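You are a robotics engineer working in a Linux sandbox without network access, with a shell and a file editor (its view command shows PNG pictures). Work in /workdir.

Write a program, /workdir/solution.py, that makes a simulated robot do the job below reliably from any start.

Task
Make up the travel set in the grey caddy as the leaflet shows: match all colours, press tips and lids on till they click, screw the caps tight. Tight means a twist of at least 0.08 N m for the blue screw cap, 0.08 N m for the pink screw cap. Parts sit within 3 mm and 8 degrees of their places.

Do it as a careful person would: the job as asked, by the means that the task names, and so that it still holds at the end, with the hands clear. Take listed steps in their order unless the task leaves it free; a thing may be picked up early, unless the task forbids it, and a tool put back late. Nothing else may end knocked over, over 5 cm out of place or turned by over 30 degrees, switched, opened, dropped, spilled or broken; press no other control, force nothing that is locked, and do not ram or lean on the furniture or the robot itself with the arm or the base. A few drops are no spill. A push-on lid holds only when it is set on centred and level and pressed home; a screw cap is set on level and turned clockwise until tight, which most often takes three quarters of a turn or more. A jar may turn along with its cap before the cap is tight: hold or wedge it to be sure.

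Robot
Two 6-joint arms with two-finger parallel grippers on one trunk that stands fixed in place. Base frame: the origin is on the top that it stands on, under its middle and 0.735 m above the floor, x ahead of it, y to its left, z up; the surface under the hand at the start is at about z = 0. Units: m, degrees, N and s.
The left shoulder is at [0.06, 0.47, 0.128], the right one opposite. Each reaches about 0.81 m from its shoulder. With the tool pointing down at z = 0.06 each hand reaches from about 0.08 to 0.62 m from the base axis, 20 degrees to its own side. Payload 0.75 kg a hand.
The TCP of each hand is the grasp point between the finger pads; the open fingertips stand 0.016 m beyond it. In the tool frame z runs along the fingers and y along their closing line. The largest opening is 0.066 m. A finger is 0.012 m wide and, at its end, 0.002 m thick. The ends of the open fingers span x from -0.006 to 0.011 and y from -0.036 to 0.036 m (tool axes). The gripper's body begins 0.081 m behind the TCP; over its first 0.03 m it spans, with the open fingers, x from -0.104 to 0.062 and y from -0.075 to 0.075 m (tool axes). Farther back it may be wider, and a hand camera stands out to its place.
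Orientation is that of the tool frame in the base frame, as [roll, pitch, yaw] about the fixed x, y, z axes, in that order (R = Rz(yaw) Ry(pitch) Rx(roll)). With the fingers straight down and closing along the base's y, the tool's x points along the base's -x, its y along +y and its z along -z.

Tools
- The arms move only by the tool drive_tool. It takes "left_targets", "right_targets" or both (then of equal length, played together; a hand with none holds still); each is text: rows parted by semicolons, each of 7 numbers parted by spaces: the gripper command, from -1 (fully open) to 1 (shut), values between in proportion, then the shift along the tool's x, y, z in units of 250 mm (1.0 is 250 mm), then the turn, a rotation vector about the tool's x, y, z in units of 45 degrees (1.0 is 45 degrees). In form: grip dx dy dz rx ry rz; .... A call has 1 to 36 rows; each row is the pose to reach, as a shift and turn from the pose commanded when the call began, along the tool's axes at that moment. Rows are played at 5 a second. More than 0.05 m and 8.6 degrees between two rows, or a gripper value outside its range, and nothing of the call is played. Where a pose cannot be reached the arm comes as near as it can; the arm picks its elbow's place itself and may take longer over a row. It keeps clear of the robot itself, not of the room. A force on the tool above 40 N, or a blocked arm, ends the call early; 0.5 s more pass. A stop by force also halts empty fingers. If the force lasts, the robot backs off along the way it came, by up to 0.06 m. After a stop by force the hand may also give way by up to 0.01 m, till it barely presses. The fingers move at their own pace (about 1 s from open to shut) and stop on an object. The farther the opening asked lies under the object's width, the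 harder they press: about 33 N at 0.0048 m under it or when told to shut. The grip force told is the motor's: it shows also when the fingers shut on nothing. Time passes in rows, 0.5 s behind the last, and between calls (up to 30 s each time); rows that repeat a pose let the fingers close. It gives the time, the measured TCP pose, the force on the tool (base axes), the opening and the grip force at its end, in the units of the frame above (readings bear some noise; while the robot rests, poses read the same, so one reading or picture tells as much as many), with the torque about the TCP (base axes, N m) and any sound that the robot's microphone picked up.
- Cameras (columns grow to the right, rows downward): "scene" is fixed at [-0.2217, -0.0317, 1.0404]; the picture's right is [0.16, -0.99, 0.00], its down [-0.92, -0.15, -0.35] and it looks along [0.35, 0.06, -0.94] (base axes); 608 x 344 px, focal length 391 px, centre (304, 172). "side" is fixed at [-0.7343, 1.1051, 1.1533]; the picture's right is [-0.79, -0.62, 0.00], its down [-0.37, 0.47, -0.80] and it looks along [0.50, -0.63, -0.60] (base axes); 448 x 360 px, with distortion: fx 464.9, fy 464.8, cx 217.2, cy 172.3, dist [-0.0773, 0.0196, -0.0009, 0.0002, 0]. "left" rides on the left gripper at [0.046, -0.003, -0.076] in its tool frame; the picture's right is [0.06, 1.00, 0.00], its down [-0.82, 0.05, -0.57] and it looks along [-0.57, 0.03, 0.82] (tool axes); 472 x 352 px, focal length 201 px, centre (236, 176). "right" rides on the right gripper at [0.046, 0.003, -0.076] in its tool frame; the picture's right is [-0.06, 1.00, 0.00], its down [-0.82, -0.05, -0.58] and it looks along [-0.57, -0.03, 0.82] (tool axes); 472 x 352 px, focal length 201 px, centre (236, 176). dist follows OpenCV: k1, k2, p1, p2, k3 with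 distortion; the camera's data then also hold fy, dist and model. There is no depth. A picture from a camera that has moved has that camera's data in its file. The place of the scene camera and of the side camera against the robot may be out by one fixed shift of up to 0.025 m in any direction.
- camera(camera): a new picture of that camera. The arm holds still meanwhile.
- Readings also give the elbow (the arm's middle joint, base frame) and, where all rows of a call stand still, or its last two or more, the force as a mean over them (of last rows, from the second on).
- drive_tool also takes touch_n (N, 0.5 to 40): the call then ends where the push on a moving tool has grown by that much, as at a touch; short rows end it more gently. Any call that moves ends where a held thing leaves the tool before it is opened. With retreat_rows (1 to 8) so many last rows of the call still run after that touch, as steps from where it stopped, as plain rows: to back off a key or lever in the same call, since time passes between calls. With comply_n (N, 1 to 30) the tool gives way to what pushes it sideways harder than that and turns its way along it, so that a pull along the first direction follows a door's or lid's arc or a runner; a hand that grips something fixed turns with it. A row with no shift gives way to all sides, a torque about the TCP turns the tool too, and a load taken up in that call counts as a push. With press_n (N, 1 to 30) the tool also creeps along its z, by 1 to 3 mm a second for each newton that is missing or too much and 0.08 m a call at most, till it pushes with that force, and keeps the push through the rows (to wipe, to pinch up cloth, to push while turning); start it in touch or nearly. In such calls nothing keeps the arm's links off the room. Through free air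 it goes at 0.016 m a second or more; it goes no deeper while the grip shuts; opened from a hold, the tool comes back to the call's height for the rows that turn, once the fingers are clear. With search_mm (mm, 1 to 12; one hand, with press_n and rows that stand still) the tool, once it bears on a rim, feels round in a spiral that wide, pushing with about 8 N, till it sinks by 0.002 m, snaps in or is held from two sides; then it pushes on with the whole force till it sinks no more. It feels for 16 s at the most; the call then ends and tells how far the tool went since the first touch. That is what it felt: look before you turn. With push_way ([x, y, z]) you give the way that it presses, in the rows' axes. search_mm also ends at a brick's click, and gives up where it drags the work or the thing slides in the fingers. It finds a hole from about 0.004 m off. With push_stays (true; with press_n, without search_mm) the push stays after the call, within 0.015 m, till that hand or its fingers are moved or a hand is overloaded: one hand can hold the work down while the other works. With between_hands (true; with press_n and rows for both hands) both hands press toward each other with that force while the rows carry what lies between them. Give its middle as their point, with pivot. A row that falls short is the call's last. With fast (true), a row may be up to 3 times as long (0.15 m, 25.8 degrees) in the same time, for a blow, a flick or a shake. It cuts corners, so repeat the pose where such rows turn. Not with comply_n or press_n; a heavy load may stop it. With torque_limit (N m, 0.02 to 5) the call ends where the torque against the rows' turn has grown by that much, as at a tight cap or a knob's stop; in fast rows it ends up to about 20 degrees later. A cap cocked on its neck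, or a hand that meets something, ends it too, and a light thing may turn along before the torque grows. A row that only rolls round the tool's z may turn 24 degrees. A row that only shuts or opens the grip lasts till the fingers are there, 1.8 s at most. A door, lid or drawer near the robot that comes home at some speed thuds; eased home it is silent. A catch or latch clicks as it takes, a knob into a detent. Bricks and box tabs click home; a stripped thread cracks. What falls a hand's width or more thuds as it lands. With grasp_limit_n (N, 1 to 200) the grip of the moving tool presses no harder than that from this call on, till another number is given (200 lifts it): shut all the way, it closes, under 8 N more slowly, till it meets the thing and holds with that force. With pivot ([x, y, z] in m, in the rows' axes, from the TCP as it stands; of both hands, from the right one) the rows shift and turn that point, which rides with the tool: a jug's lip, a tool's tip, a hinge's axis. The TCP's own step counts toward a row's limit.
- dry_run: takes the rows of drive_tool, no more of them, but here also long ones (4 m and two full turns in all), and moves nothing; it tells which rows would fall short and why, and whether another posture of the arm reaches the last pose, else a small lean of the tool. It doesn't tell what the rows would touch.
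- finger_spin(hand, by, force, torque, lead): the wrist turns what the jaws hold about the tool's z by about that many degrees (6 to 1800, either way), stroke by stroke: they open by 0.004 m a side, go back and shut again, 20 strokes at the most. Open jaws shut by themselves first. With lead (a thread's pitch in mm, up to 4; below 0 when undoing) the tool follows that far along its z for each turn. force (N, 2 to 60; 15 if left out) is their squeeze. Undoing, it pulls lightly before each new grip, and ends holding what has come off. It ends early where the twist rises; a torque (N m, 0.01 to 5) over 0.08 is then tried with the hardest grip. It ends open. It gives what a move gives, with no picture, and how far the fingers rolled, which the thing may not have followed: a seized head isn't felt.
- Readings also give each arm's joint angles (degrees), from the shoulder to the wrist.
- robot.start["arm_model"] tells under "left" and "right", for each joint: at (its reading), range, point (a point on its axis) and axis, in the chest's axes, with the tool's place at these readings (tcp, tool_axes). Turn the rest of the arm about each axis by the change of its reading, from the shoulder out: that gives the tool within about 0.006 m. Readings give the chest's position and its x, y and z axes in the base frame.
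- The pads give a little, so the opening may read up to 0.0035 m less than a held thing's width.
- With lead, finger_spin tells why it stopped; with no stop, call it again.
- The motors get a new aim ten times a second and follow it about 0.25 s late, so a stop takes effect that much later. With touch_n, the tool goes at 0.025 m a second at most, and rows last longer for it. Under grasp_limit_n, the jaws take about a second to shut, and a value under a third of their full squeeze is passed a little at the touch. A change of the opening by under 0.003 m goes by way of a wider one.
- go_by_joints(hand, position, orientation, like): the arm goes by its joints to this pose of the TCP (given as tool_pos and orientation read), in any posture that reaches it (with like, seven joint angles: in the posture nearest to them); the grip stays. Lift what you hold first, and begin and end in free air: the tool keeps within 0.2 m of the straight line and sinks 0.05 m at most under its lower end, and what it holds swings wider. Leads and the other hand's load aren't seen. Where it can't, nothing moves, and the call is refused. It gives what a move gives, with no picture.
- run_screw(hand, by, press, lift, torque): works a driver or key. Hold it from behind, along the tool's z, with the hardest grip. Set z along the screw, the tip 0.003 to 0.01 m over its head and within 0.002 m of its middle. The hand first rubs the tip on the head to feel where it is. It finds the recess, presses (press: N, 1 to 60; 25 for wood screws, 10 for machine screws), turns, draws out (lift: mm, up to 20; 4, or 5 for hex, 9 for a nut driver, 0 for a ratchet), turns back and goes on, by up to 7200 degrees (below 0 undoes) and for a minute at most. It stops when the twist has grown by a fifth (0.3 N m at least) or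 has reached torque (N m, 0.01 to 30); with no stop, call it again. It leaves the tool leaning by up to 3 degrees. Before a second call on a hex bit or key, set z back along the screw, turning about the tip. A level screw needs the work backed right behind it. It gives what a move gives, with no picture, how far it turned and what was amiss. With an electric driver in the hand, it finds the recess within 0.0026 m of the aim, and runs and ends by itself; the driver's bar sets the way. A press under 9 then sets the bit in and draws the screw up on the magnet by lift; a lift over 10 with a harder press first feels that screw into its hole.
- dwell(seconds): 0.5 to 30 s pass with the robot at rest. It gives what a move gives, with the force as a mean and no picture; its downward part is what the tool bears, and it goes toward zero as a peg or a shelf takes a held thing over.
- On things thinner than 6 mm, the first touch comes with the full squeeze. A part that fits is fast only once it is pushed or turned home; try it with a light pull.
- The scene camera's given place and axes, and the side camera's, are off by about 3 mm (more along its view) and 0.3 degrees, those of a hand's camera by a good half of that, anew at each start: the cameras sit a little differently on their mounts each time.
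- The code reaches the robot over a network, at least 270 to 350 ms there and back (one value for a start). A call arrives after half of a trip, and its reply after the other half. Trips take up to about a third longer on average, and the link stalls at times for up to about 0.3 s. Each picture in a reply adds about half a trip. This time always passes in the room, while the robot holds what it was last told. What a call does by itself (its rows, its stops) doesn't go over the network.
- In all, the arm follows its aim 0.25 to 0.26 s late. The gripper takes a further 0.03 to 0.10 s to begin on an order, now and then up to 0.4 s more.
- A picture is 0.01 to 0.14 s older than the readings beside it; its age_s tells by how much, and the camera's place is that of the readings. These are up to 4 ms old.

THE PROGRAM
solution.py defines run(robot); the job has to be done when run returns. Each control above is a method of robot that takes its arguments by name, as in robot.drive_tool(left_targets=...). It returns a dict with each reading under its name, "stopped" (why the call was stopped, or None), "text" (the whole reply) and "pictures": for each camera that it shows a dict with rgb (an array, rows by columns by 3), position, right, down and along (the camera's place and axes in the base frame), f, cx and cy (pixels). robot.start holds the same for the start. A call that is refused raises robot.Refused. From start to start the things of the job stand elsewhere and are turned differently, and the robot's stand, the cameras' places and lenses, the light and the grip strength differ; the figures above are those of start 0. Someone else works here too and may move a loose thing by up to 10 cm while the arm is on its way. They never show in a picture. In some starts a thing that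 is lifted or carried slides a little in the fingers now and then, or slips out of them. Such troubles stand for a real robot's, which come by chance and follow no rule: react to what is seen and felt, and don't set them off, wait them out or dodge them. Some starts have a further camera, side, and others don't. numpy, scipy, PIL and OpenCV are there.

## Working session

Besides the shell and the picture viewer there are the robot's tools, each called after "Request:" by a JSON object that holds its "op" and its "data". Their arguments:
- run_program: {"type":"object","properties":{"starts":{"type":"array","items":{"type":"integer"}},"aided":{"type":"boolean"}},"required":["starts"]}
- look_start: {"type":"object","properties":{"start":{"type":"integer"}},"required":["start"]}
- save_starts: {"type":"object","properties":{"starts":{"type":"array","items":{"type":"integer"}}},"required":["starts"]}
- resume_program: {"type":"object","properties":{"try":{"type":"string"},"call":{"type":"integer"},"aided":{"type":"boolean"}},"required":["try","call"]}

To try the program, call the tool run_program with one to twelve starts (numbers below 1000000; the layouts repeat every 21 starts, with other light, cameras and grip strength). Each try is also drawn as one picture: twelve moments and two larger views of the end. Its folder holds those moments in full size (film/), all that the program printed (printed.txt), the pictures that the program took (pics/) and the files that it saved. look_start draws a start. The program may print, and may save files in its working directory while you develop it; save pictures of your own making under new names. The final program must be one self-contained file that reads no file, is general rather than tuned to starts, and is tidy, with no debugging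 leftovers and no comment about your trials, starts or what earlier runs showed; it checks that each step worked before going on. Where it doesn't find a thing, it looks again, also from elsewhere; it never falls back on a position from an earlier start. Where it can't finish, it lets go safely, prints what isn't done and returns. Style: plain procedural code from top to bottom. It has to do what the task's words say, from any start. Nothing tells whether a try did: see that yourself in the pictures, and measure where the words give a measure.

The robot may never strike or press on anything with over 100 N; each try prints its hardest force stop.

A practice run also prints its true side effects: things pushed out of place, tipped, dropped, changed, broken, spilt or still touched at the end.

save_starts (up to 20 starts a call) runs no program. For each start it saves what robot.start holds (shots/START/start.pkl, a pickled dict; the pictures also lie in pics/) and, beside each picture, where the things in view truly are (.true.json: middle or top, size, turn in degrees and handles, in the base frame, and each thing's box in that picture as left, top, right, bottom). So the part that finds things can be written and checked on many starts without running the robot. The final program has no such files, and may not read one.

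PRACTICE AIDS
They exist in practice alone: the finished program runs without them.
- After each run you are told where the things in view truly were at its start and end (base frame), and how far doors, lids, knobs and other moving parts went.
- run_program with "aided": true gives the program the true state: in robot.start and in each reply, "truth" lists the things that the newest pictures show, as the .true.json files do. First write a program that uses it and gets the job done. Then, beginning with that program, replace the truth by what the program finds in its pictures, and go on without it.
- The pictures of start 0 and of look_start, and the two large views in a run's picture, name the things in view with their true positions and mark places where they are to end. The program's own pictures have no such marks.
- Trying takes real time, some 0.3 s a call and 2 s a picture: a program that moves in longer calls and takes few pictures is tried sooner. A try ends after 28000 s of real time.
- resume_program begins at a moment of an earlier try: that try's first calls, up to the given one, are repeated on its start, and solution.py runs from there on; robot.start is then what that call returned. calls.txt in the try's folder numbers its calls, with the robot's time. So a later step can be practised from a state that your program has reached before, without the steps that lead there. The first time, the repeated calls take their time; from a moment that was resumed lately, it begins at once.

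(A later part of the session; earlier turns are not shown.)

```bash
cd /workdir && sed -n 295,335p src/7_handle.py && cat src/4_see.py
```

```text
def sunk(name):
    return seat_of(name)[Z, 3] + SEATS[name][2] * MM - place[name][Z, 3]


def leaning(mouth, way, back, height, tilt):
    return nudged(mouth, np.r_[height * UP - back * way, tilt * np.cross(UP, way)])


def outward(hand, point):
    """The level direction in which the arm is stiffest."""
    return unit((point - SHOULDER[hand]) * [1, 1, 0])


def ways_in(name, plan):
    """Directions in which the part may lean on its way in, the best first."""
    hand, mouth = plan['hand'], mouth_of(name, plan)
    tilt, back = (ENTRIES[kind(name)] * ENTRY_UNITS)[:2]
    stiff = outward(hand, mouth[:3, 3])
    if kind(name) in SYMMETRY:
        ways = rotated(turn(Z, np.arange(45, 360, 90) * DEG), mouth[:3, X])
    else:
        ways = rotated(turn(Z, np.arange(0, 360, 30) * DEG), stiff)
    tools = np.array([[leaning(mouth, way, back, height, tilt) for height in (0.001, 0.02)] for way in ways]) @ inverse(arms[hand]['hold'])
    costs = comfort(hand, tools, arms[hand]['width'], all_but(name), 3) + 2 * (1 - abs(ways @ stiff)) - 0.3 * ways @ stiff * np.sign(back)
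    if not np.isfinite(costs).any():
        raise Trouble('the %s cannot go in as it is held' % name)
    return ways[np.argsort(costs)[:np.isfinite(costs).sum()]]


def hover(name, plan, way, height):
    """The tool pose that holds the part's low edge this high over the mouth."""
    tilt, back, reach = (ENTRIES[kind(name)] * ENTRY_UNITS)[:3]
    return leaning(mouth_of(name, plan), way, back, reach * np.sin(tilt) + height, tilt) @ inverse(arms[plan['hand']]['hold'])


def sight_work(hand):
    """Looks at the held part and at its seat."""
    view = look(hand)
    refit_held(hand, view)
    if not sight_seat(arms[hand]['part'], view):


# ---------------------------------------------------------------- seeing

# A finger's outline as its hand's camera sees it: x, y beyond the pad, z.
FINGER_OUTLINE = np.array([(-1.2, 0, 15.5), (7.2, 0, 15.5), (7.2, 2, 15.5), (25.5, 19, -36), (32, 90, -49), (-13, 90, -62),
                           (-13, 8, -64), (-24, 7.5, -56), (-25, 6.7, -51)]) * MM
# Hue (degrees), its tolerance, and the least and greatest saturation of each colour.
TINTS = {'blue': (213, 22, 0.3, 1.2), 'pink': (329, 38, 0.17, 1.2), 'green': (143, 34, 0.2, 1.2),
         'yellow': (53, 11, 0.52, 1.2), 'wood': (36, 16, 0.18, 0.62)}
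RAY_STEPS = np.r_[1:10, np.geomspace(10.5, 260, 24)] * MM


def camera_pose(picture):
    u, _, v = np.linalg.svd(np.array([picture['right'], picture['down'], picture['along']], float).T)
    return pose(u @ v, picture['position'])


def camera_of(view):
    return tool_pose(view['hand'], view['q']) @ arms[view['hand']]['mount']


def pixels(view, local):
    return local[..., :2] / np.maximum(local[..., 2:], 1e-3) * view['focal'] + view['middle']


def sample(image, at, outside=0, method=cv2.INTER_LINEAR):
    """The image's values at these pixels."""
    flat = np.clip(at, -99, 9999).reshape(-1, 2).astype(np.float32)
    padded = np.vstack([flat, np.zeros((-len(flat) % 512 + 512, 2), np.float32)]).reshape(-1, 512, 2)
    values = cv2.remap(image, padded, None, method, borderValue=(outside,) * 4)
    return values.reshape(-1, *image.shape[2:])[:len(flat)].reshape(at.shape[:-1] + image.shape[2:])


def prepare(view):
    """Works out all that follows from the picture and the present calibration."""
    arm = arms[view['hand']]
    view['camera'] = camera_of(view)
    view['tool'] = tool_pose(view['hand'], view['q'])
    view['rgb'] = np.minimum(view['raw'] * arm['balance'], 255).astype(np.float32)
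    fingers = np.zeros(view['rgb'].shape[:2], np.uint8)
    for side in (1, -1):
        outline = (FINGER_OUTLINE + [0, view['width'] / 2, 0]) * [1, side, 1]
        cv2.fillPoly(fingers, [np.round(pixels(view, mapped(inverse(arm['mount']), outline))).astype(np.int32)], 1)
    rim = cv2.dilate(fingers, np.ones((19, 19), np.uint8)) * (view['raw'].max(2) < 70)
    view['fingers'] = cv2.dilate(np.maximum(cv2.erode(fingers, np.ones((3, 3), np.uint8)), rim), np.ones((3, 3), np.uint8))
    view['tones'] = {}
    return view


def joints_in_picture(view):
    """The joint readings at the moment of the picture; the arm may have crept since its last reply."""
    arm = arms[view['hand']]
    if 'camera shift' not in arm:
        return view['q']
    return backward(view['hand'], inverse(arm['camera shift']) @ view['given'] @ inverse(arm['given mount']))


def look(hand):
    picture = listen(session['robot'].camera(camera=hand))['pictures'][hand]
    arm = arms[hand]
    view = {'hand': hand, 'q': arm['q'], 'given': camera_pose(picture), 'width': arm['width'], 'raw': picture['rgb'],
            'focal': picture['f'], 'middle': np.array([picture['cx'], picture['cy']]) - 0.5}
    view['q'] = arm['q'] = joints_in_picture(view)
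    if arm['part']:
        place[arm['part']] = tool_pose(hand) @ arm['hold']
    return prepare(view)


def learn_mount(hand, views):
    """A picture gives its camera's place as tool pose, mount and one fixed shift; this finds the last two."""
    views = [view for view in views if view['hand'] == hand]
    tools, cameras = forward(hand, np.array([view['q'] for view in views])), np.array([view['given'] for view in views])
    matrix = np.vstack([np.c_[tool[:3, :3], np.eye(3)] for tool in tools] + [np.c_[np.zeros((3, 3)), 0.1 * np.eye(3)]])
    values = np.linalg.lstsq(matrix, np.r_[(cameras - tools)[:, :3, 3].ravel(), 0, 0, 0], rcond=None)[0]
    mount = pose(Rotation.from_matrix((inverse(tools) @ cameras)[:, :3, :3]).mean().as_matrix(), values[:3])
    arms[hand].update({'mount': mount, 'given mount': mount, 'camera shift': shift(*values[3:])})
    for view in views:
        view['q'] = joints_in_picture(view)


def tone(view, colour):
    """For each pixel: up to 1 where it has this colour, down to -1 where it has not."""
    if colour not in view['tones']:
        smooth = cv2.GaussianBlur(view['rgb'], (0, 0), 0.6)
        hue, saturation, value = cv2.split(cv2.cvtColor(smooth, cv2.COLOR_RGB2HSV))
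        if colour in TINTS:
            middle, spread, least, most = TINTS[colour]
            terms = [(spread - abs((hue - middle + 180) % 360 - 180)) / 5, (saturation - least) / 0.06,
                     (most - saturation) / 0.06, (value - 35) / 15]
        else:
            grey = (view['fingers'] == 0) & (saturation < 0.15) & (value > 80)
            grey = (grey & (value > 0.75 * np.median(np.r_[value[grey], 190]))).astype(np.float32)
            warm = np.log(value + 10) + 1.5 * (smooth[..., 0] - smooth[..., 2]) / (value + 10) * (colour == 'white')
            small = [cv2.GaussianBlur(image[::4, ::4], (0, 0), 8) for image in (grey * warm + 0.0053, grey + 0.001)]
            lighter = warm - cv2.resize(small[0] / small[1], value.shape[::-1])
            terms = {'white': [np.maximum((lighter - 0.1) / 0.15, np.minimum((value - 245) / 10, 0.1)), (0.17 - saturation) / 0.04],
                     'dark': [(-0.45 - lighter) / 0.12, (0.45 - saturation) / 0.1]}[colour]
        view['tones'][colour] = np.clip(np.min(terms, 0), -1, 1).astype(np.float32)
    return view['tones'][colour]


def behind_fingers(view, points, at):
    between = abs(mapped(inverse(view['tool']), points)[..., Y]) < view['width'] / 2 + 0.002
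    covered = sample(view['fingers'], at, 2, cv2.INTER_NEAREST)
    return (covered == 2) | ((covered == 1) & ~between)


def hidden(view, points, things):
    """Whether one of the things stands between each point and the camera."""
    sight = view['camera'][:3, 3] - points
    steps = np.minimum(RAY_STEPS, length(sight)[:, None])
    return (distance(points[:, None] + unit(sight)[:, None] * steps[..., None], things, 0.0) < -0.4 * MM).any(1)


def edges_in_view(name, frame, view, things):
    """The edges of a thing that should show: points on it, pixels, outward normals, colour mixes and weights."""
    edges = SHAPES[name]['edges']
    sight = mapped(inverse(frame), view['camera'][:3, 3]) - edges[:, :3]
    first, second = ((edges[:, k:k + 3] * sight).sum(1) > 0 for k in (6, 9))
    edges = edges[np.where(edges[:, 18] == 2, first | second, first != second)]
    outward = np.where(edges[:, 18:] == 2, edges[:, 12:15], unit(edges[:, 6:9] + edges[:, 9:12]))
    seen = inverse(view['camera']) @ frame
    at, ahead, out = (pixels(view, mapped(seen, edges[:, :3] + step)) for step in (0, edges[:, 3:6], outward * 1e-4))
    normals = unit((ahead - at)[:, ::-1] * [1, -1])
    normals *= np.where((normals * (out - at)).sum(1) < 0, -1, 1)[:, None]
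    points = mapped(frame, edges[:, :3])
    keep = mapped(seen, edges[:, :3])[:, Z] > 0.02
    for step in (-2.5, 2.5):
        keep &= ~behind_fingers(view, points, at + step * normals)
    keep[keep] = ~hidden(view, points[keep], {**things, name: frame})
    return edges[keep, :3], at[keep], normals[keep], edges[keep, 15:18], np.minimum(length(ahead - at)[keep] / 2, 1.5)


def find_edges(view, at, normals, mixes, reach):
    """How far along its normal each edge truly lies, and how distinct it is there."""
    steps = np.arange(-reach - 1.5, reach + 1.6, 0.5)
    line = at[:, None] + steps[:, None] * normals[:, None]
    along = normals[:, None, ::-1] * [0.7, -0.7]
    colours = sum(sample(view['rgb'], line + k * along, 0, cv2.INTER_CUBIC) for k in (-1, 0, 1)) / 3
    drops = (2 * (colours[:, 1:-3] - colours[:, 3:-1]) + colours[:, :-4] - colours[:, 4:]) / 4
    slope = np.where(mixes.any(1)[:, None], (drops * mixes[:, None]).sum(2), abs(drops.mean(2)))
    before, peak, after = slope[:, :-2], slope[:, 1:-1], slope[:, 2:]
    steps = steps[3:-3]
    merit = np.sqrt(np.clip(peak - 3, 0, 40)) * np.exp(-(steps / reach) ** 2) * (peak >= before) * (peak >= after)
    best = np.arange(len(at)), merit.argmax(1)
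    fine = 0.25 * (before[best] - after[best]) / np.minimum(before[best] - 2 * peak[best] + after[best], -1e-6)
    return steps[best[1]] + np.clip(fine, -0.5, 0.5), np.clip(peak[best] / 14, 0, 1) * (merit[best] > 0)


def fit(name, expected, views, spread, pivot=None, start=None, reaches=(5, 3, 2, 1.5), things=None):
    """Fits a thing to the edges in the views.

    It may move from the expected pose by about spread: mm along and degrees about the axes of pivot. Gives the
    pose, the share of its edges that were found, their number, and what they tell about the move.
    """
    pivot = pose(position=expected[:3, 3]) if pivot is None else pivot
    things = all_but(name) if things is None else things
    stiffness = np.diag(1 / (np.array(spread) * [MM, MM, MM, DEG, DEG, DEG]) ** 2)
    home_pose = inverse(pivot) @ expected
    move = pose() if start is None else inverse(pivot) @ start @ inverse(home_pose)
    for reach in reaches:
        found = []
        for view in views:
            points, at, normals, mixes, sizes = edges_in_view(name, pivot @ move @ home_pose, view, things)
            along, strength = find_edges(view, at, normals, mixes, reach)
            found.append((view, mapped(home_pose, points), at + along[:, None] * normals, normals, sizes, strength))
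        for _ in range(3):
            information, pull, matched, total = np.zeros((6, 6)), np.zeros(6), 0.0, 1e-6
            for view, points, at, normals, sizes, strength in found:
                seen = inverse(view['camera']) @ pivot
                levers = rotated(move, points)
                local = mapped(seen, levers + move[:3, 3])
                misses = ((pixels(view, local) - at) * normals).sum(1)
                slopes = np.c_[normals, -(normals * local[:, :2]).sum(1) / local[:, 2]] * view['focal'] / local[:, 2:]
                slopes = slopes @ seen[:3, :3]
                rows = np.c_[slopes, np.cross(levers, slopes)]
                weights = sizes * strength / (1 + (misses / (0.3 * reach)) ** 2) / 0.5 ** 2
                information += rows.T @ (rows * weights[:, None])
                pull += rows.T @ (weights * misses)
                matched += (sizes * (strength > 0.3) * (abs(misses) < 0.8)).sum()
                total += sizes.sum()
            move = nudged(move, -np.linalg.solve(information + stiffness, pull + stiffness @ offset(move, pose())))
    return {'pose': pivot @ move @ home_pose, 'share': matched / total, 'count': matched, 'total': total, 'information': information,
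            'move': offset(move, pose()) / [MM, MM, MM, DEG, DEG, DEG]}
```

```bash
cd /workdir && cat src/5_find.py
```

```text
# ---------------------------------------------------------------- finding things

def blobs(view, colour, least=4):
    """Middle (pixels) and area of each patch of this colour."""
    mask = ((tone(view, colour) > 0) & (view['fingers'] == 0)).astype(np.uint8)
    _, _, stats, middles = cv2.connectedComponentsWithStats(mask)
    keep = stats[1:, cv2.CC_STAT_AREA] >= least
    return middles[1:][keep], stats[1:, cv2.CC_STAT_AREA][keep]


def on_level(view, at, height):
    """Where the rays through these pixels meet a level plane."""
    rays = rotated(view['camera'], np.c_[(at - view['middle']) / view['focal'], np.ones(len(at))])
    eye = view['camera'][:3, 3]
    return eye + rays * ((height - eye[Z]) / np.minimum(rays[:, Z], -1e-3))[..., None]


def on_table(points):
    return (points[..., X] > -0.13) & (points[..., X] < 0.52) & (abs(points[..., Y]) < 0.56)


def caddy_in(view, guesses=(), least=0.6):
    """The caddy's pose as this one view has it, found by pairs of its coloured dots; None if it doesn't show."""
    eye, dots, guesses = view['camera'][:3, 3], [], list(guesses)
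    for colour in ('blue', 'pink', 'green'):
        at, areas = blobs(view, colour, 3)
        points = on_level(view, at, CADDY_TOP * MM)
        usual = np.pi * (DOTS[colour][2] * MM * view['focal'] / mapped(inverse(view['camera']), points)[:, Z]) ** 2
        keep = on_table(points) & (areas < 2.5 * usual) & (areas > 0.15 * usual)
        dots += [(np.r_[DOTS[colour][:2], CADDY_TOP] * MM, point) for point in points[keep]]
    for k, (own_a, a) in enumerate(dots):
        for own_b, b in dots[:k]:
            scale = length(own_b - own_a) / length(b - a)
            if 0.82 < scale < 1.22:
                yaw = np.arctan2(*(b - a)[1::-1]) - np.arctan2(*(own_b - own_a)[1::-1])
                guesses.append(shift(*(eye + scale * (a - eye))) @ turn(Z, yaw) @ shift(*-own_a))
    quick = [fit('caddy', guess, [view], (8, 8, 8, 4, 4, 4), reaches=(6, 4), things={}) for guess in guesses]
    best = None
    for trial in sorted(quick, key=lambda trial: -trial['count'])[:3]:
        trial = fit('caddy', trial['pose'], [view], (20, 20, 20, 8, 8, 8), reaches=(5, 3, 3, 2, 1.5), things={})
        if trial['share'] > least and trial['count'] > (best['count'] if best else 70):
            best = trial
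    return best


def calibrate(sightings):
    """Fits both arms' joint errors and camera mounts to sightings of the caddy; gives the caddy's pose."""
    spread = np.r_[[3 * DEG] * 6, [2 * MM] * 3, [0.2 * DEG] * 3, 0.025 * DEG, 0.02 * DEG, 0.12 * DEG, 4 * MM, 4 * MM, 1.5 * MM]
    guess = upright(shift(z=-sightings[0]['pose'][Z, 3]) @ sightings[0]['pose'])

    def adopt(values):
        for hand, own in zip(HANDS, values[:36].reshape(2, 18) * spread):
            arms[hand].update(error=own[:6], mount=arms[hand]['given mount'] @ nudged(pose(), own[6:12]),
                              flex=FLEX + [0, own[12], own[13], own[14], own[14], 0], base=shift(*own[15:]))
        return nudged(guess, [values[36] * 0.05, values[37] * 0.05, 0, 0, 0, values[38] * 0.2])

    def misses(values):
        caddy, result = adopt(values), [values]
        for hand in HANDS:
            own = [s for s in sightings if s['view']['hand'] == hand]
            if own:
                cameras = tool_pose(hand, np.array([s['view']['q'] for s in own])) @ arms[hand]['mount']
                result += [s['scale'] @ offset(camera @ s['seen'], caddy) for s, camera in zip(own, cameras)]
        return np.concatenate(result)

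    for sighting in sightings:
        play_of_joints = jacobian(sighting['view']['hand'], sighting['view']['q'], guess[:3, 3]) * 0.04 * DEG
        doubt = np.linalg.inv(sighting['information'] + np.eye(6)) + play_of_joints @ play_of_joints.T
        sighting['scale'] = np.linalg.cholesky(np.linalg.inv(doubt)).T
    values = least_squares(misses, np.zeros(39), max_nfev=8).x
    values = least_squares(misses, values, loss='soft_l1', max_nfev=10).x
    for sighting, miss in zip(sorted(sightings, key=lambda s: s['view']['hand']), misses(values)[39:].reshape(-1, 6)):
        sighting['miss'] = length(miss)
    return adopt(values)


def balance_colours(views):
    for hand in HANDS:
        colours = np.vstack([view['raw'][::4, ::4][view['fingers'][::4, ::4] == 0] for view in views if view['hand'] == hand])
        plain = colours[(colours.min(1) > 100) & (colours.max(1) < 245) & (colours.min(1) > 0.72 * colours.max(1))]
        cast = np.median(plain / plain.mean(1, keepdims=True), 0)
        arms[hand]['balance'] = cast.max() / cast


def sight_caddy(views, guesses=()):
    sightings = []
    for view in views:
        found = caddy_in(prepare(view), guesses)
        if found:
            sightings.append({**found, 'view': view, 'seen': inverse(view['camera']) @ found['pose']})
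    return sightings


# ---------------------------------------------------------------- finding parts

# Tilts in which each kind of part comes to rest on a level face, and others to try for one that leans on something.
RESTS = {'bottle': ((0, 90), (50,)), 'cap': ((0, 90, 180), ()), 'tip': ((0, 104, 65), ()), 'lid': ((0,), (20, 90)),
         'case': ((0,), ()), 'applicator': ((90,), (0,)), 'mirror': ((90,), (0,)), 'board': ((0,), ())}
# What each board holds upright, and where.
HOLDERS = {'left board': ('applicator', (0, 65, 8)), 'right board': ('mirror', (0, 66, 8))}
LOOSE = ('blue bottle', 'pink bottle', 'blue cap', 'pink cap', 'blue tip', 'pink tip', 'green lid', 'case', 'white lid')


def kind(name):
    return name.split()[-1]


def middle_of(name, frame):
    return mapped(frame, SHAPES[name]['centre'])


def ground(points):
    """Height of the table, board or caddy under each point."""
    heights = np.zeros(points.shape[:-1])
    for name, top in (('left board', BOARD_TOP), ('right board', BOARD_TOP), ('caddy', CADDY_TOP)):
        if name in place:
            over = (abs(mapped(inverse(place[name]), points)[..., :2]) < SHAPES[name]['half'][:2] - 1.5 * MM).all(-1)
            heights[over] = top * MM
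    return heights


def dropped(name, frames):
    """The poses, raised or lowered till the thing touches the ground."""
    if name in ('leaflet', 'case', *HOLDERS):
        return frames
    points = mapped(frames, SHAPES[name]['hull'])
    return shift(z=(ground(points) - points[..., Z]).max(-1)) @ frames


def silhouette(view, name):
    mask = np.zeros(view['fingers'].shape, np.uint8)
    local = mapped(inverse(view['camera']) @ place[name], SHAPES[name]['hull'])
    if local[:, Z].min() > 0.02:
        outline = cv2.convexHull(np.round(pixels(view, local)).astype(np.int32))
        cv2.polylines(cv2.fillConvexPoly(mask, outline, 1), [outline], True, 1, 3)
    return mask


def evidence(view, name):
    """What each pixel says for a thing's colour, and whether it has a say at all.

    Pixels that the fingers or other parts account for have none; colour on the leaflet or off the table counts less.
    """
    if 'plain' not in view:
        at = np.mgrid[:view['fingers'].shape[0]:4, :view['fingers'].shape[1]:4][::-1].reshape(2, -1).T + 1.5
        floor, eye = on_level(view, at, 0), view['camera'][:3, 3]
        plain = on_table(floor)
        if name != 'leaflet':
            near, far = mapped(inverse(place['leaflet']), eye), mapped(inverse(place['leaflet']), floor)
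            on_panel = near + (far - near) * (near[Z] / (near[Z] - far[:, Z:]))
            plain &= (far[:, Z] > 0) | (abs(on_panel - SHAPES['leaflet']['centre']) > SHAPES['leaflet']['half'])[:, :2].any(1)
        plain = cv2.resize(plain.reshape(-1, (view['fingers'].shape[1] + 3) // 4).astype(np.float32), view['fingers'].shape[::-1])
        if name != 'leaflet':
            view['plain'] = plain
    say = 1 - view['fingers']
    for other in SEATS:
        if other in place and other != name:
            say &= 1 - silhouette(view, other)
    most = 0.4 + 0.6 * (plain if name == 'leaflet' else view['plain'])
    colour = cv2.dilate(tone(view, SHAPES[name]['colour']), np.ones((3, 3) if name == 'case' else (1, 1)))
    return cv2.merge([np.clip(colour, -0.3 if name == 'case' else -0.8, most) * say, say.astype(np.float32)])


def coverage(name, frames, views, maps, stride=1):
    """For each pose: how much of the picture speaks for it less how much against it, and how much has a say."""
    total, skin = np.zeros(frames.shape[:-2] + (2,)), SHAPES[name]['skin'][::stride]
    for view, image in zip(views, maps):
        seen = inverse(view['camera']) @ frames
        local, faces = mapped(seen, skin[:, :3]), rotated(seen, skin[:, 3:])
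        sizes = np.maximum(-(faces * local).sum(-1), 0) * (local[..., Z] > 0.03) / np.maximum(local[..., Z], 0.03) ** 3
        weight = stride * view['focal'] ** 2 * length(middle_of(name, seen))[..., None] / 0.25
        total += weight * (sample(image, pixels(view, local)) * sizes[..., None]).sum(-2)
    return total[..., 0], total[..., 1]


def views_on(point, views, things):
    """Indices of the views that have the point in sight."""
    chosen = []
    for k, view in enumerate(views):
        local = mapped(inverse(view['camera']), point)
        inside = (abs(pixels(view, local) - view['middle']) < view['middle'] + 20).all()
        if local[Z] > 0.03 and inside and not hidden(view, point[None], things)[0]:
            chosen.append(k)
    return chosen


def rest_poses(name):
    """The ways in which a thing may lie, with its middle at the origin."""
    if name == 'leaflet':
        return turn(Z, np.arange(-120, -59, 10) * DEG) @ turn(X, 62 * DEG) @ shift(*-SHAPES[name]['skin'][:, :3].mean(0))
    about = SHAPES[name]['skin'][:, :3].mean(0)
    frames = []
    for tilt in sum(RESTS[kind(name)], ()):
        span = 360 if tilt % 180 else {'board': 180, 'mirror': 180, 'bottle': 90}.get(kind(name), 1)
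        frames.append(turn(Z, np.arange(0, span, 22.5) * DEG) @ turn(X, tilt * DEG) @ shift(*-about))
    return np.concatenate(frames)


def patches(image, level):
    """Middle (pixels) and area of each patch over this level, save the faint ones."""
    _, labels, stats, middles = cv2.connectedComponentsWithStats((image > level).astype(np.uint8))
    return [(middles[k], stats[k, cv2.CC_STAT_AREA]) for k in np.unique(labels[image > max(level, 0.45)])]


def seeds_of(name, views, maps):
    """Rest poses laid on each patch of the thing's colour."""
    rests = rest_poses(name)
    usual = length(SHAPES[name]['skin'][:, 3:]).sum() / 4
    heights = -mapped(rests, SHAPES[name]['hull'])[..., Z].min(-1)
    if name in ('leaflet', 'case'):
        heights = -rests[:, Z, 3] + 4 * MM * (name == 'case')
    for view, image in zip(views, maps):
        for at, area in patches(image[..., 0], 0.15) + patches(image[..., 0], 0.7) * (name == 'white lid'):
            points = on_level(view, at[None], heights[:, None])[:, 0]
            share = area / usual * (length(points[0] - view['camera'][:3, 3]) / view['focal']) ** 2
            if area >= 5 and 0.08 < share < 6 and on_table(points[0]) and SIDE.get(name.split()[0], 0) * points[0, Y] >= 0:
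                frames = shift(*points.T) @ rests
                lifts = (dropped(name, frames) - frames)[:, Z, 3]
                yield points[0] + lifts[0] * UP, dropped(name, shift(*on_level(view, at[None], (heights + lifts)[:, None])[:, 0].T) @ rests)


def improved(name, frame, views, maps):
    """Searches round a pose for one that covers its colour better."""
    rng = np.random.default_rng(0)
    size = SHAPES[name]['half'][:2].min() * 1.4
    tipping = 0 if name in ('leaflet', *HOLDERS) else 8 * DEG
    spread = np.r_[[min(0.3 * size, 0.02) + 0.002] * 2, 0.003 * (name == 'case'), tipping, tipping, 12 * DEG]
    for scale in (1, 1, 0.7, 0.5, 0.35, 0.25):
        about = pose(position=mapped(frame, SHAPES[name]['skin'][:, :3].mean(0)))
        steps = rng.normal(0, 1, (48, 6)) * spread * scale * rng.integers(0, 2, (48, 2))[:, [0, 0, 0, 1, 1, 0]]
        frames = dropped(name, nudged(about, steps) @ inverse(about) @ frame)
        frame = frames[coverage(name, frames, views, maps, 2)[0].argmax()]
    return frame


def candidates(name, views, count=5):
    """The likeliest poses of a thing, each with the views that show it."""
    maps = [evidence(view, name) for view in views]
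    blocking = {other: place[other] for other in ('mast', 'mast foot', 'caddy', 'left base', 'right base')}
    solid = {other: frame for other, frame in all_but(name, 'table', 'caddy', *HOLDERS).items()}
    found = []
    for point, frames in seeds_of(name, views, maps):
        some = views_on(point, views, blocking if name == 'leaflet' else {**blocking, 'leaflet': place['leaflet']})
        gains = coverage(name, frames, [views[k] for k in some], [maps[k] for k in some], 4)[0]
        for k in np.argsort(-gains)[:3]:
            if gains[k] > 0:
                found.append((gains[k], frames[k], some))
    chosen = []
    for _, frame, some in sorted(found, key=lambda entry: -entry[0]):
        if name != 'leaflet' and distance(mapped(frame, SHAPES[name]['hull']), solid, 0.0).min() < -0.008:
            continue
        if all(length(middle_of(name, frame) - middle_of(name, other)) > 0.012 or frame[:3, Z] @ other[:3, Z] < 0.8 for other, _ in chosen):
            chosen.append((frame, some))
        if len(chosen) == count:
            break
    for frame, some in chosen:
        own, own_maps = [views[k] for k in some], [maps[k] for k in some]
        yield improved(name, frame, own, own_maps), own, own_maps


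def centre_of(name, frame):
    return pose(position=middle_of(name, frame))


def settled(name, frame):
    """The pose in which a part found about so would rest on a level face; None if it must lean on something."""
    tilt = min(RESTS[kind(name)][0] + RESTS[kind(name)][1][:kind(name) in ('applicator', 'mirror')], key=lambda tilt: abs(tilt * DEG - lean(frame)))
    slack = {'tip': 30, 'applicator': 12, 'mirror': 12, 'cap': 8, 'bottle': 4, 'lid': 8, 'case': 3.5}[kind(name)]
    up = rotated(inverse(frame), UP)
    side = unit(up * [1, 1, 0])
    if kind(name) in ('bottle', 'mirror'):
        side = np.round(side)
    wanted = unit(side * np.sin(tilt * DEG) + UP * np.cos(tilt * DEG))
    if up @ wanted < np.cos(slack * DEG):
        return None
    about = centre_of(name, frame)
    level = nudged(about, np.r_[0, 0, 0, np.cross(rotated(frame, wanted), UP)]) @ inverse(about) @ frame
    points = mapped(level, SHAPES[name]['hull'])
    lowest = points[points[:, Z] < points[:, Z].min() + 1.5 * MM]
    under = np.median(ground(lowest))
    return shift(z=under - points[:, Z].min()) @ level if abs(under - points[:, Z].min()) < 5 * MM else None


def fit_loose(name, expected, views, reaches, spread=(4, 4, 2, 6, 6, 8)):
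    """Fits a loose part; one that is found to rest on a level face is taken to do so exactly."""
    found = fit(name, expected, views, spread, centre_of(name, expected), reaches=reaches)
    level = settled(name, found['pose'])
    if level is not None:
        firm = fit(name, level, views, (2, 2, 0.8, 0.25, 0.25, 3), centre_of(name, level), reaches=(3, 2, 1.5))
        if firm['count'] > 0.85 * found['count']:
            return firm
    return found


def lookalikes(name, frame, views):
    """Poses that cover the part's colour just as well, as far as their edges make them worth a try."""
    if name == 'case':
        ring = shift(*SHAPES[name]['skin'][:, :3].mean(0))
        spun = upright(frame @ ring) @ turn(Z, np.arange(0, 360, 15) * DEG) @ inverse(ring)
        near = sorted(views, key=lambda view: -len(edges_in_view(name, frame, view, {})[0]) / length(view['camera'][:3, 3] - frame[:3, 3]))
        trials = [fit(name, other, near[:4], (2, 2, 2, 8, 8, 8), frame @ ring, reaches=(5, 4, 2), things={}) for other in spun]
        return [trial['pose'] for trial in sorted(trials, key=lambda trial: -trial['share'])[:2]]
    if kind(name) == 'cap':
        about = shift(*SHAPES[name]['centre'])
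        return [frame, frame @ about @ turn(X, np.pi) @ inverse(about)]
    return [frame]


def locate(name, views):
    """The best fit of a loose part anywhere in these views, or None."""
    best = None
    for frame, own, maps in [(other, own, maps) for frame, own, maps in candidates(name, views, {'case': 2, 'white lid': 10}.get(name, 5))
                             for other in lookalikes(name, frame, own)]:
        found = fit_loose(name, frame, own, (4, 3, 2, 1.5))
        gain, area = coverage(name, found['pose'], own, maps)
        found.update(merit=max(gain, 0) * found['share'] ** 2, filled=gain / (area + 1e-6), views=len(own))
        if not best or found['merit'] > best['merit']:
            best = found
    return best


def locate_fixtures(views):
    """Finds the leaflet, the boards and what these hold."""
    trials = [fit('leaflet', frame, own, (8, 8, 1, 0.3, 0.3, 3), reaches=(8, 5, 3, 2)) for frame, own, _ in candidates('leaflet', views, 3)]
    if trials:
        place['leaflet'] = max(trials, key=lambda trial: trial['count'])['pose']
    for view in views:
        view.pop('plain', None)
    for board, (name, spot) in HOLDERS.items():
        trials = [fit(board, frame @ turn(Z, quarter * DEG), own, (15, 15, 1, 0.2, 0.2, 8), reaches=(14, 10, 6, 4, 2))
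                  for frame, own, _ in candidates(board, views, 2) for quarter in (0, 90)]
        if trials:
            best = max(trials, key=lambda trial: trial['count'])
            frames = [upright(best['pose']) @ turn(Z, half * DEG) @ shift(z=-best['pose'][Z, 3]) for half in (0, 180)]
            held = [fit(name, frame @ shift(*np.array(spot) * MM), views, (2, 2, 1, 1, 1, 2), reaches=(4, 3, 2, 1.5)) for frame in frames]
            k = int(held[1]['count'] > held[0]['count'])
            place[board] = frames[k]
            place[name], status[name] = held[k]['pose'], 'loose'
```

```bash
cd /workdir && cat dev/rec.py dev/aid.py dev/snap.py t50.py t51.py build.sh; cat mock.py | head -120
```

```text
# ======== development only
import pickle as _pickle, time as _time, traceback as _tb
_out = []
_snap = {}
def _fmt(x):
    if isinstance(x, np.ndarray): return '[' + ' '.join('%.1f' % v for v in (x.ravel() if x.ndim < 2 else np.r_[x[:3, 3] * 1000, lean(x) / DEG])) + ']'
    if isinstance(x, float): return '%.2f' % x
    if isinstance(x, dict): return ' '.join('%s=%s' % (k, _fmt(v)) for k, v in x.items())
    if isinstance(x, (tuple, list)): return '(' + ' '.join(map(_fmt, x)) + ')'
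    return str(x)
def dbg(*a):
    s = ' '.join(map(_fmt, a))
    if _out:
        print('[%d %.0f]' % (len(_out[1]) - 1, _out[2][0]), s, file=_out[0], flush=True)
    else:
        print(s)
def _slim(r):
    r = dict(r)
    if r.get('pictures'):
        r['pictures'] = {k: {a: b for a, b in p.items() if a != 'rgb'} for k, p in r['pictures'].items()}
    return r
class _Rec:
    def __init__(s, robot):
        s.r = robot; s.start = robot.start; s.Refused = robot.Refused
    def __getattr__(s, name):
        def call(**k):
            try:
                r = getattr(s.r, name)(**k)
            except s.r.Refused as e:
                dbg('REFUSED', name, str(e)[:300]); _out[3].append((len(_out[1]), name, str(e))); raise
            _out[1].append((name, k, _slim(r)))
            if name == 'camera':
                _snap[len(_out[1]) - 1] = _pickle.loads(_pickle.dumps((place, status, arms)))
            _out[2][0] = r.get('t', _out[2][0])
            extra = [l for l in r['text'].split('\n') if l and not l.startswith(('left_', 'right_', 'chest', 't:', 'right joints', 'left joints'))]
            if name != 'camera' and (extra or r['stopped']) and not (name == 'dry_run' and 'short' not in r['text']):
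                dbg('   >', name, ' | '.join(extra)[:400])
            return r
        return call
_job = run
def run(robot):
    _out[:] = [open('dbg.txt', 'w'), [('start', {}, dict(robot.start))], [0.0], []]
    t0, c0 = _time.time(), _time.process_time()
    try:
        (globals().get('experiment') or _job)(_Rec(robot))
    except Exception:
        dbg(_tb.format_exc()); print(_tb.format_exc()[-600:])
    dbg('real %.0f cpu %.0f' % (_time.time() - t0, _time.process_time() - c0))
    _pickle.dump(_snap, open('snap.pkl', 'wb'))
    _pickle.dump((_out[1], _out[3]), open('log.pkl', 'wb'))

NAMES={'travel caddy':'caddy','flat lens case':'case','pocket mirror':'mirror','lens applicator':'applicator','travel set leaflet':'leaflet','first travel set parts board':'left board','second travel set parts board':'right board'}
def short(n): return NAMES.get(n) or n.split()[0]+' '+n.split()[-1]
def all_truth():
    d={}
    for e in _out[1] if _out else ():
        for t in e[2].get('truth') or []: d[short(t['name'])]=t
    return d
def rel(name,plan,way=np.array([1.,0,0])):
    o=offset(place[name],mouth_of(name,plan));A=np.array([way,np.cross(UP,way),[0,0,1]]);return np.r_[A@o[:3]/MM,A@o[3:]/DEG]
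def dbg_truth(name):
    tr=all_truth()
    if name in tr and 'caddy' in tr:
        c=tr['caddy'];t=tr[name];p=mapped(inverse(shift(*c['centre'][:2],0)@turn(Z,c['yaw']*DEG)),np.array(t['centre'],float))/MM
        dbg('  TRUTH',name,status[name],'in caddy',p[:2],t['foot_top_z'],'yaw',t['yaw']-c['yaw'],'tilt',t.get('tilt',0))
def dbg_checkpoint(tag):
    if not _out: return
    dbg('CHECKPOINT',tag,'call',len(_out[1])-1)
    _pickle.dump((arms,place,status,{k:v for k,v in session.items() if k not in('robot',)}),open('ck_%s.pkl'%tag.replace(' ','_'),'wb'))
def restore(robot,run,tag):
    a,p,st,s=_pickle.load(open('/workdir/runs/%s/ck_%s.pkl'%(run,tag.replace(' ','_')),'rb'))
    arms.update(a);place.clear();place.update(p);status.update(st);session.update(s,robot=robot)
"State before each look of a run: from snap.pkl, or by replaying the log through the run's own program."
import copy,importlib.util,os,pickle,sys
sys.path.insert(0,'/workdir/dev')
from off import *
def snaps(run,program='/tmp/sol_mock.py'):
    f='/workdir/runs/%s/snap.pkl'%run
    if not os.path.exists(f):
        log=load(run);refs=pickle.load(open('runs/%s/log.pkl'%run,'rb'))[1]
        spec=importlib.util.spec_from_file_location('old',program);O=importlib.util.module_from_spec(spec);spec.loader.exec_module(O)
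        O.dbg=lambda *a:0;out={}
        class R:
            class Refused(Exception): pass
            start=log[0][2];k=0
            def __getattr__(s,name):
                def call(**kw):
                    if refs and refs[0][0]==s.k+1 and refs[0][1]==name: raise s.Refused(refs.pop(0)[2])
                    s.k+=1;assert log[s.k][0]==name,(s.k,name,log[s.k][0])
                    if name=='camera': out[s.k]=copy.deepcopy((O.place,O.status,O.arms))
                    return log[s.k][2]
                return call
        try: O._job(R())
        except AssertionError as e: print('diverged',e)
        pickle.dump(out,open(f,'wb'))
    return pickle.load(open(f,'rb'))
_cache={}
def at(S,run,call):
    "puts the state before that look into S and gives the view"
    if run not in _cache: _cache[run]=(load(run),snaps(run))
    log,sn=_cache[run];p,st,a=copy.deepcopy(sn[call])
    S.place.clear();S.place.update(p);S.status.update(st);S.arms.update(a);r=log[call][2]
    class R: camera=staticmethod(lambda camera:r)
    S.session.update(robot=R,heard='',fast=set(),failed=[],moved=[]);v=S.look(log[call][1]['camera']);v['call']=call;v['truth']=truths(log,call+1);return v
def looks(run):
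    if run not in _cache: _cache[run]=(load(run),snaps(run))
    return sorted(_cache[run][1])
if __name__=='__main__':
    for run in sys.argv[1:]: print(run,len(snaps(run)))
import sys;sys.path.insert(0,'dev')
from snap import *
import solution as S
S.dbg=lambda *a:0
# usage: t50.py run name call... : crops round the part, with the model as it was believed before that look
run,name=sys.argv[1:3];ims=[]
calls=[c for a in sys.argv[3:] for c in ([int(a)] if '-' not in a else [c for c in looks(run) if int(a.split('-')[0])<=c<=int(a.split('-')[1])])]
for c in calls:
    v=at(S,run,c);T=S.place[name]
    im=patch_of(S,v,name,T,330,draw=not os.environ.get('RAW'));cv2.putText(im,str(c),(4,16),0,0.55,(0,255,255),2);ims.append(im)
sheet(ims,4)
import sys;sys.path.insert(0,'dev')
from snap import *
import solution as S
# t51.py run first last : readings and gaps per call
run=sys.argv[1];a,b=map(int,sys.argv[2:4]);L=looks(run);log=_cache[run][0] if 0 else None
import snap;log=snap._cache[run][0]
for c in range(a,b+1):
    v=at(S,run,max(x for x in L if x<=c));name,kw,r=log[c]
    if name=='camera': continue
    h='left' if 'left_targets' in kw or kw.get('hand')=='left' else 'right';S.note(r);arm=S.arms[h];q=arm['q']
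    g={n:round(S.clearance(h,q,arm['width'],{n:T},None,0.03)[0]*1000,1) for n,T in S.place.items()};g['self']=round(S.self_clearance(h,q,arm['width'],S.arms[S.other_hand(h)]['q'])[0]*1000,1)
    print(c,h,'q',q/S.DEG,'tool',S.tool_pose(h)[:3,3]*1000,'F',r[h+'_ft_force'],'w',arm['width'],{n:float(x) for n,x in g.items() if x<12})
#!/bin/bash
# usage: build.sh [extra files]  -> solution.py
cd /workdir; cat src/[0-9]_*.py "$@" > solution.py; python -m py_compile solution.py && wc -l solution.py
"Runs the job logic on a perfect stand-in robot with stubbed vision."
from t37 import *
import solution as S
from solution import *
import os,traceback
VERB=os.environ.get('V')
lines=[]
S.dbg=(lambda *a:print(*a)) if VERB else (lambda *a: lines.append(a) if a and a[0] in('TROUBLE','PLAN','SCREW','  while putting back:') else 0)
class Fake:
    class Refused(Exception): pass
    def __init__(s): s.q={h:arms[h]['q'].copy() for h in HANDS};s.cmd={h:forward(h,resting_aim(h,s.q[h],0)) for h in HANDS};s.w={h:OPEN for h in HANDS};s.t=0;s.obj=0;s.text='';s.turned=0;s.twist=0.05;s.calls=0
    def reply(s):
        r={'stopped':None,'text':s.text};s.text='';s.calls+=1
        for h in HANDS:
            T=forward(h,s.q[h]);r.update({h+'_tool_pos':T[:3,3],h+'_orientation':Rotation.from_matrix(T[:3,:3]).as_euler('xyz',degrees=True),h+'_joint angles':np.insert(s.q[h]/DEG,2,0),h+'_grip_width':s.w[h],h+'_ft_force':np.zeros(3),h+'_torque':np.array([0,0,s.twist])})
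        return r
    def settle(s,h):
        a=backward(h,s.cmd[h]);q=a.copy();b=arms[h]['bias'];arms[h]['bias']=np.zeros(6)
        for _ in range(3): q=q+a-resting_aim(h,q,0)
        arms[h]['bias']=b;old=s.q[h];q=q-np.clip(q-old,-FRICTION_BAND,FRICTION_BAND)
        n=arms[h]['part']
        if n and status[n]!='done':
            T=tool_pose(h,q)@arms[h]['hold']
            if SEATS[n][0] in place and length((T-seat_of(n))[:2,3])<0.012:
                floor=seat_of(n)[2,3]+(max(0,6.5*MM*(1-s.turned/720)) if kind(n)=='cap' else 0)
                if T[2,3]<floor:
                    if kind(n) in('tip','lid') and floor-T[2,3]>0.004: s.text='heard: snap'
                    q=joints_for(h,raised(T,floor-T[2,3])@inverse(arms[h]['hold']))
                if kind(n)=='cap': s.turned+=abs(q[5]-old[5])/DEG*(status[n]=='started');s.twist=0.2 if s.turned>720 else 0.05
            if kind(n)!='cap' or status[n]=='loose': s.turned=0;s.twist=0.05
        s.q[h]=q
    def go_by_joints(s,hand,position,like,orientation):
        s.cmd[hand]=pose(Rotation.from_euler('xyz',orientation,degrees=True).as_matrix(),position);s.settle(hand);s.t+=2;return s.reply()
    def drive_tool(s,fast=False,**k):
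        (key,text),=k.items();h=key.split('_')[0];rows=np.array([r.split() for r in text.split(';')],float);assert 1<=len(rows)<=36 and np.isfinite(rows).all()
        Ts=pose(Rotation.from_rotvec(rows[:,4:]*45,degrees=True).as_matrix(),rows[:,1:4]*0.25);last=pose()
        for T in Ts:
            o=offset(T,last);last=T
            if length(o[:3])>0.05*(3 if fast else 1) or length(o[3:])>8.6*DEG*(3 if fast else 1): raise s.Refused('step')
        s.cmd[h]=s.cmd[h]@Ts[-1];o=(1-rows[-1,0])/2*OPEN;s.w[h]=o if o>1e-4 else s.obj;s.settle(h);s.t+=0.85+0.2*len(rows);return s.reply()
def fake_look(hand):
    session['robot'].t+=0.5;session['looks']=session.get('looks',0)+1
    return {'hand':hand,'tool':tool_pose(hand),'camera':tool_pose(hand)@arms[hand]['mount']}
real_fit=S.fit
def fake_fit(name,expected,views,*a,**k): return {'pose':expected,'share':0.9,'count':50.,'total':55.,'move':np.zeros(6)}
real_shut=S.shut_on
def shut(name,plan): session['robot'].obj=(plan['pinch'][3]-1.3)*MM;real_shut(name,plan)
real={n:getattr(S,n) for n in('look','fit','evidence','coverage','shut_on')}
for k in map(int,sys.argv[1:]):
    for n,f in real.items(): setattr(S,n,f)
    log,V=calibrated(S,RUNS[k],40);place.update(pickle.load(open('v/place_%d.pkl'%k,'rb')));status.update(dict.fromkeys(SEATS,'loose'))
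    S.look=fake_look;S.fit=fake_fit;S.evidence=lambda *a:0;S.coverage=lambda n,f,*a:(-length(f[...,:3,3]-place[n][:3,3]),np.ones(f.shape[:-2]));S.shut_on=shut
    for h in HANDS: arms[h].update(q=home(h),sure=False)
    R=session['robot']=Fake();lines.clear();t0=time.time()
    try:
        S.make_up_set()
        for h in HANDS: park(h)
    except Exception: traceback.print_exc()
    print(k,'sim %.0f s, %d calls, %d looks, cpu %.0f'%(R.t,R.calls,session['looks'],time.time()-t0),[n for n in status if status[n]!='done'],[l[1:] for l in lines if l[0] not in('PLAN','SCREW')],[l[2::2] for l in lines if l[0]=='SCREW'],flush=True)
```

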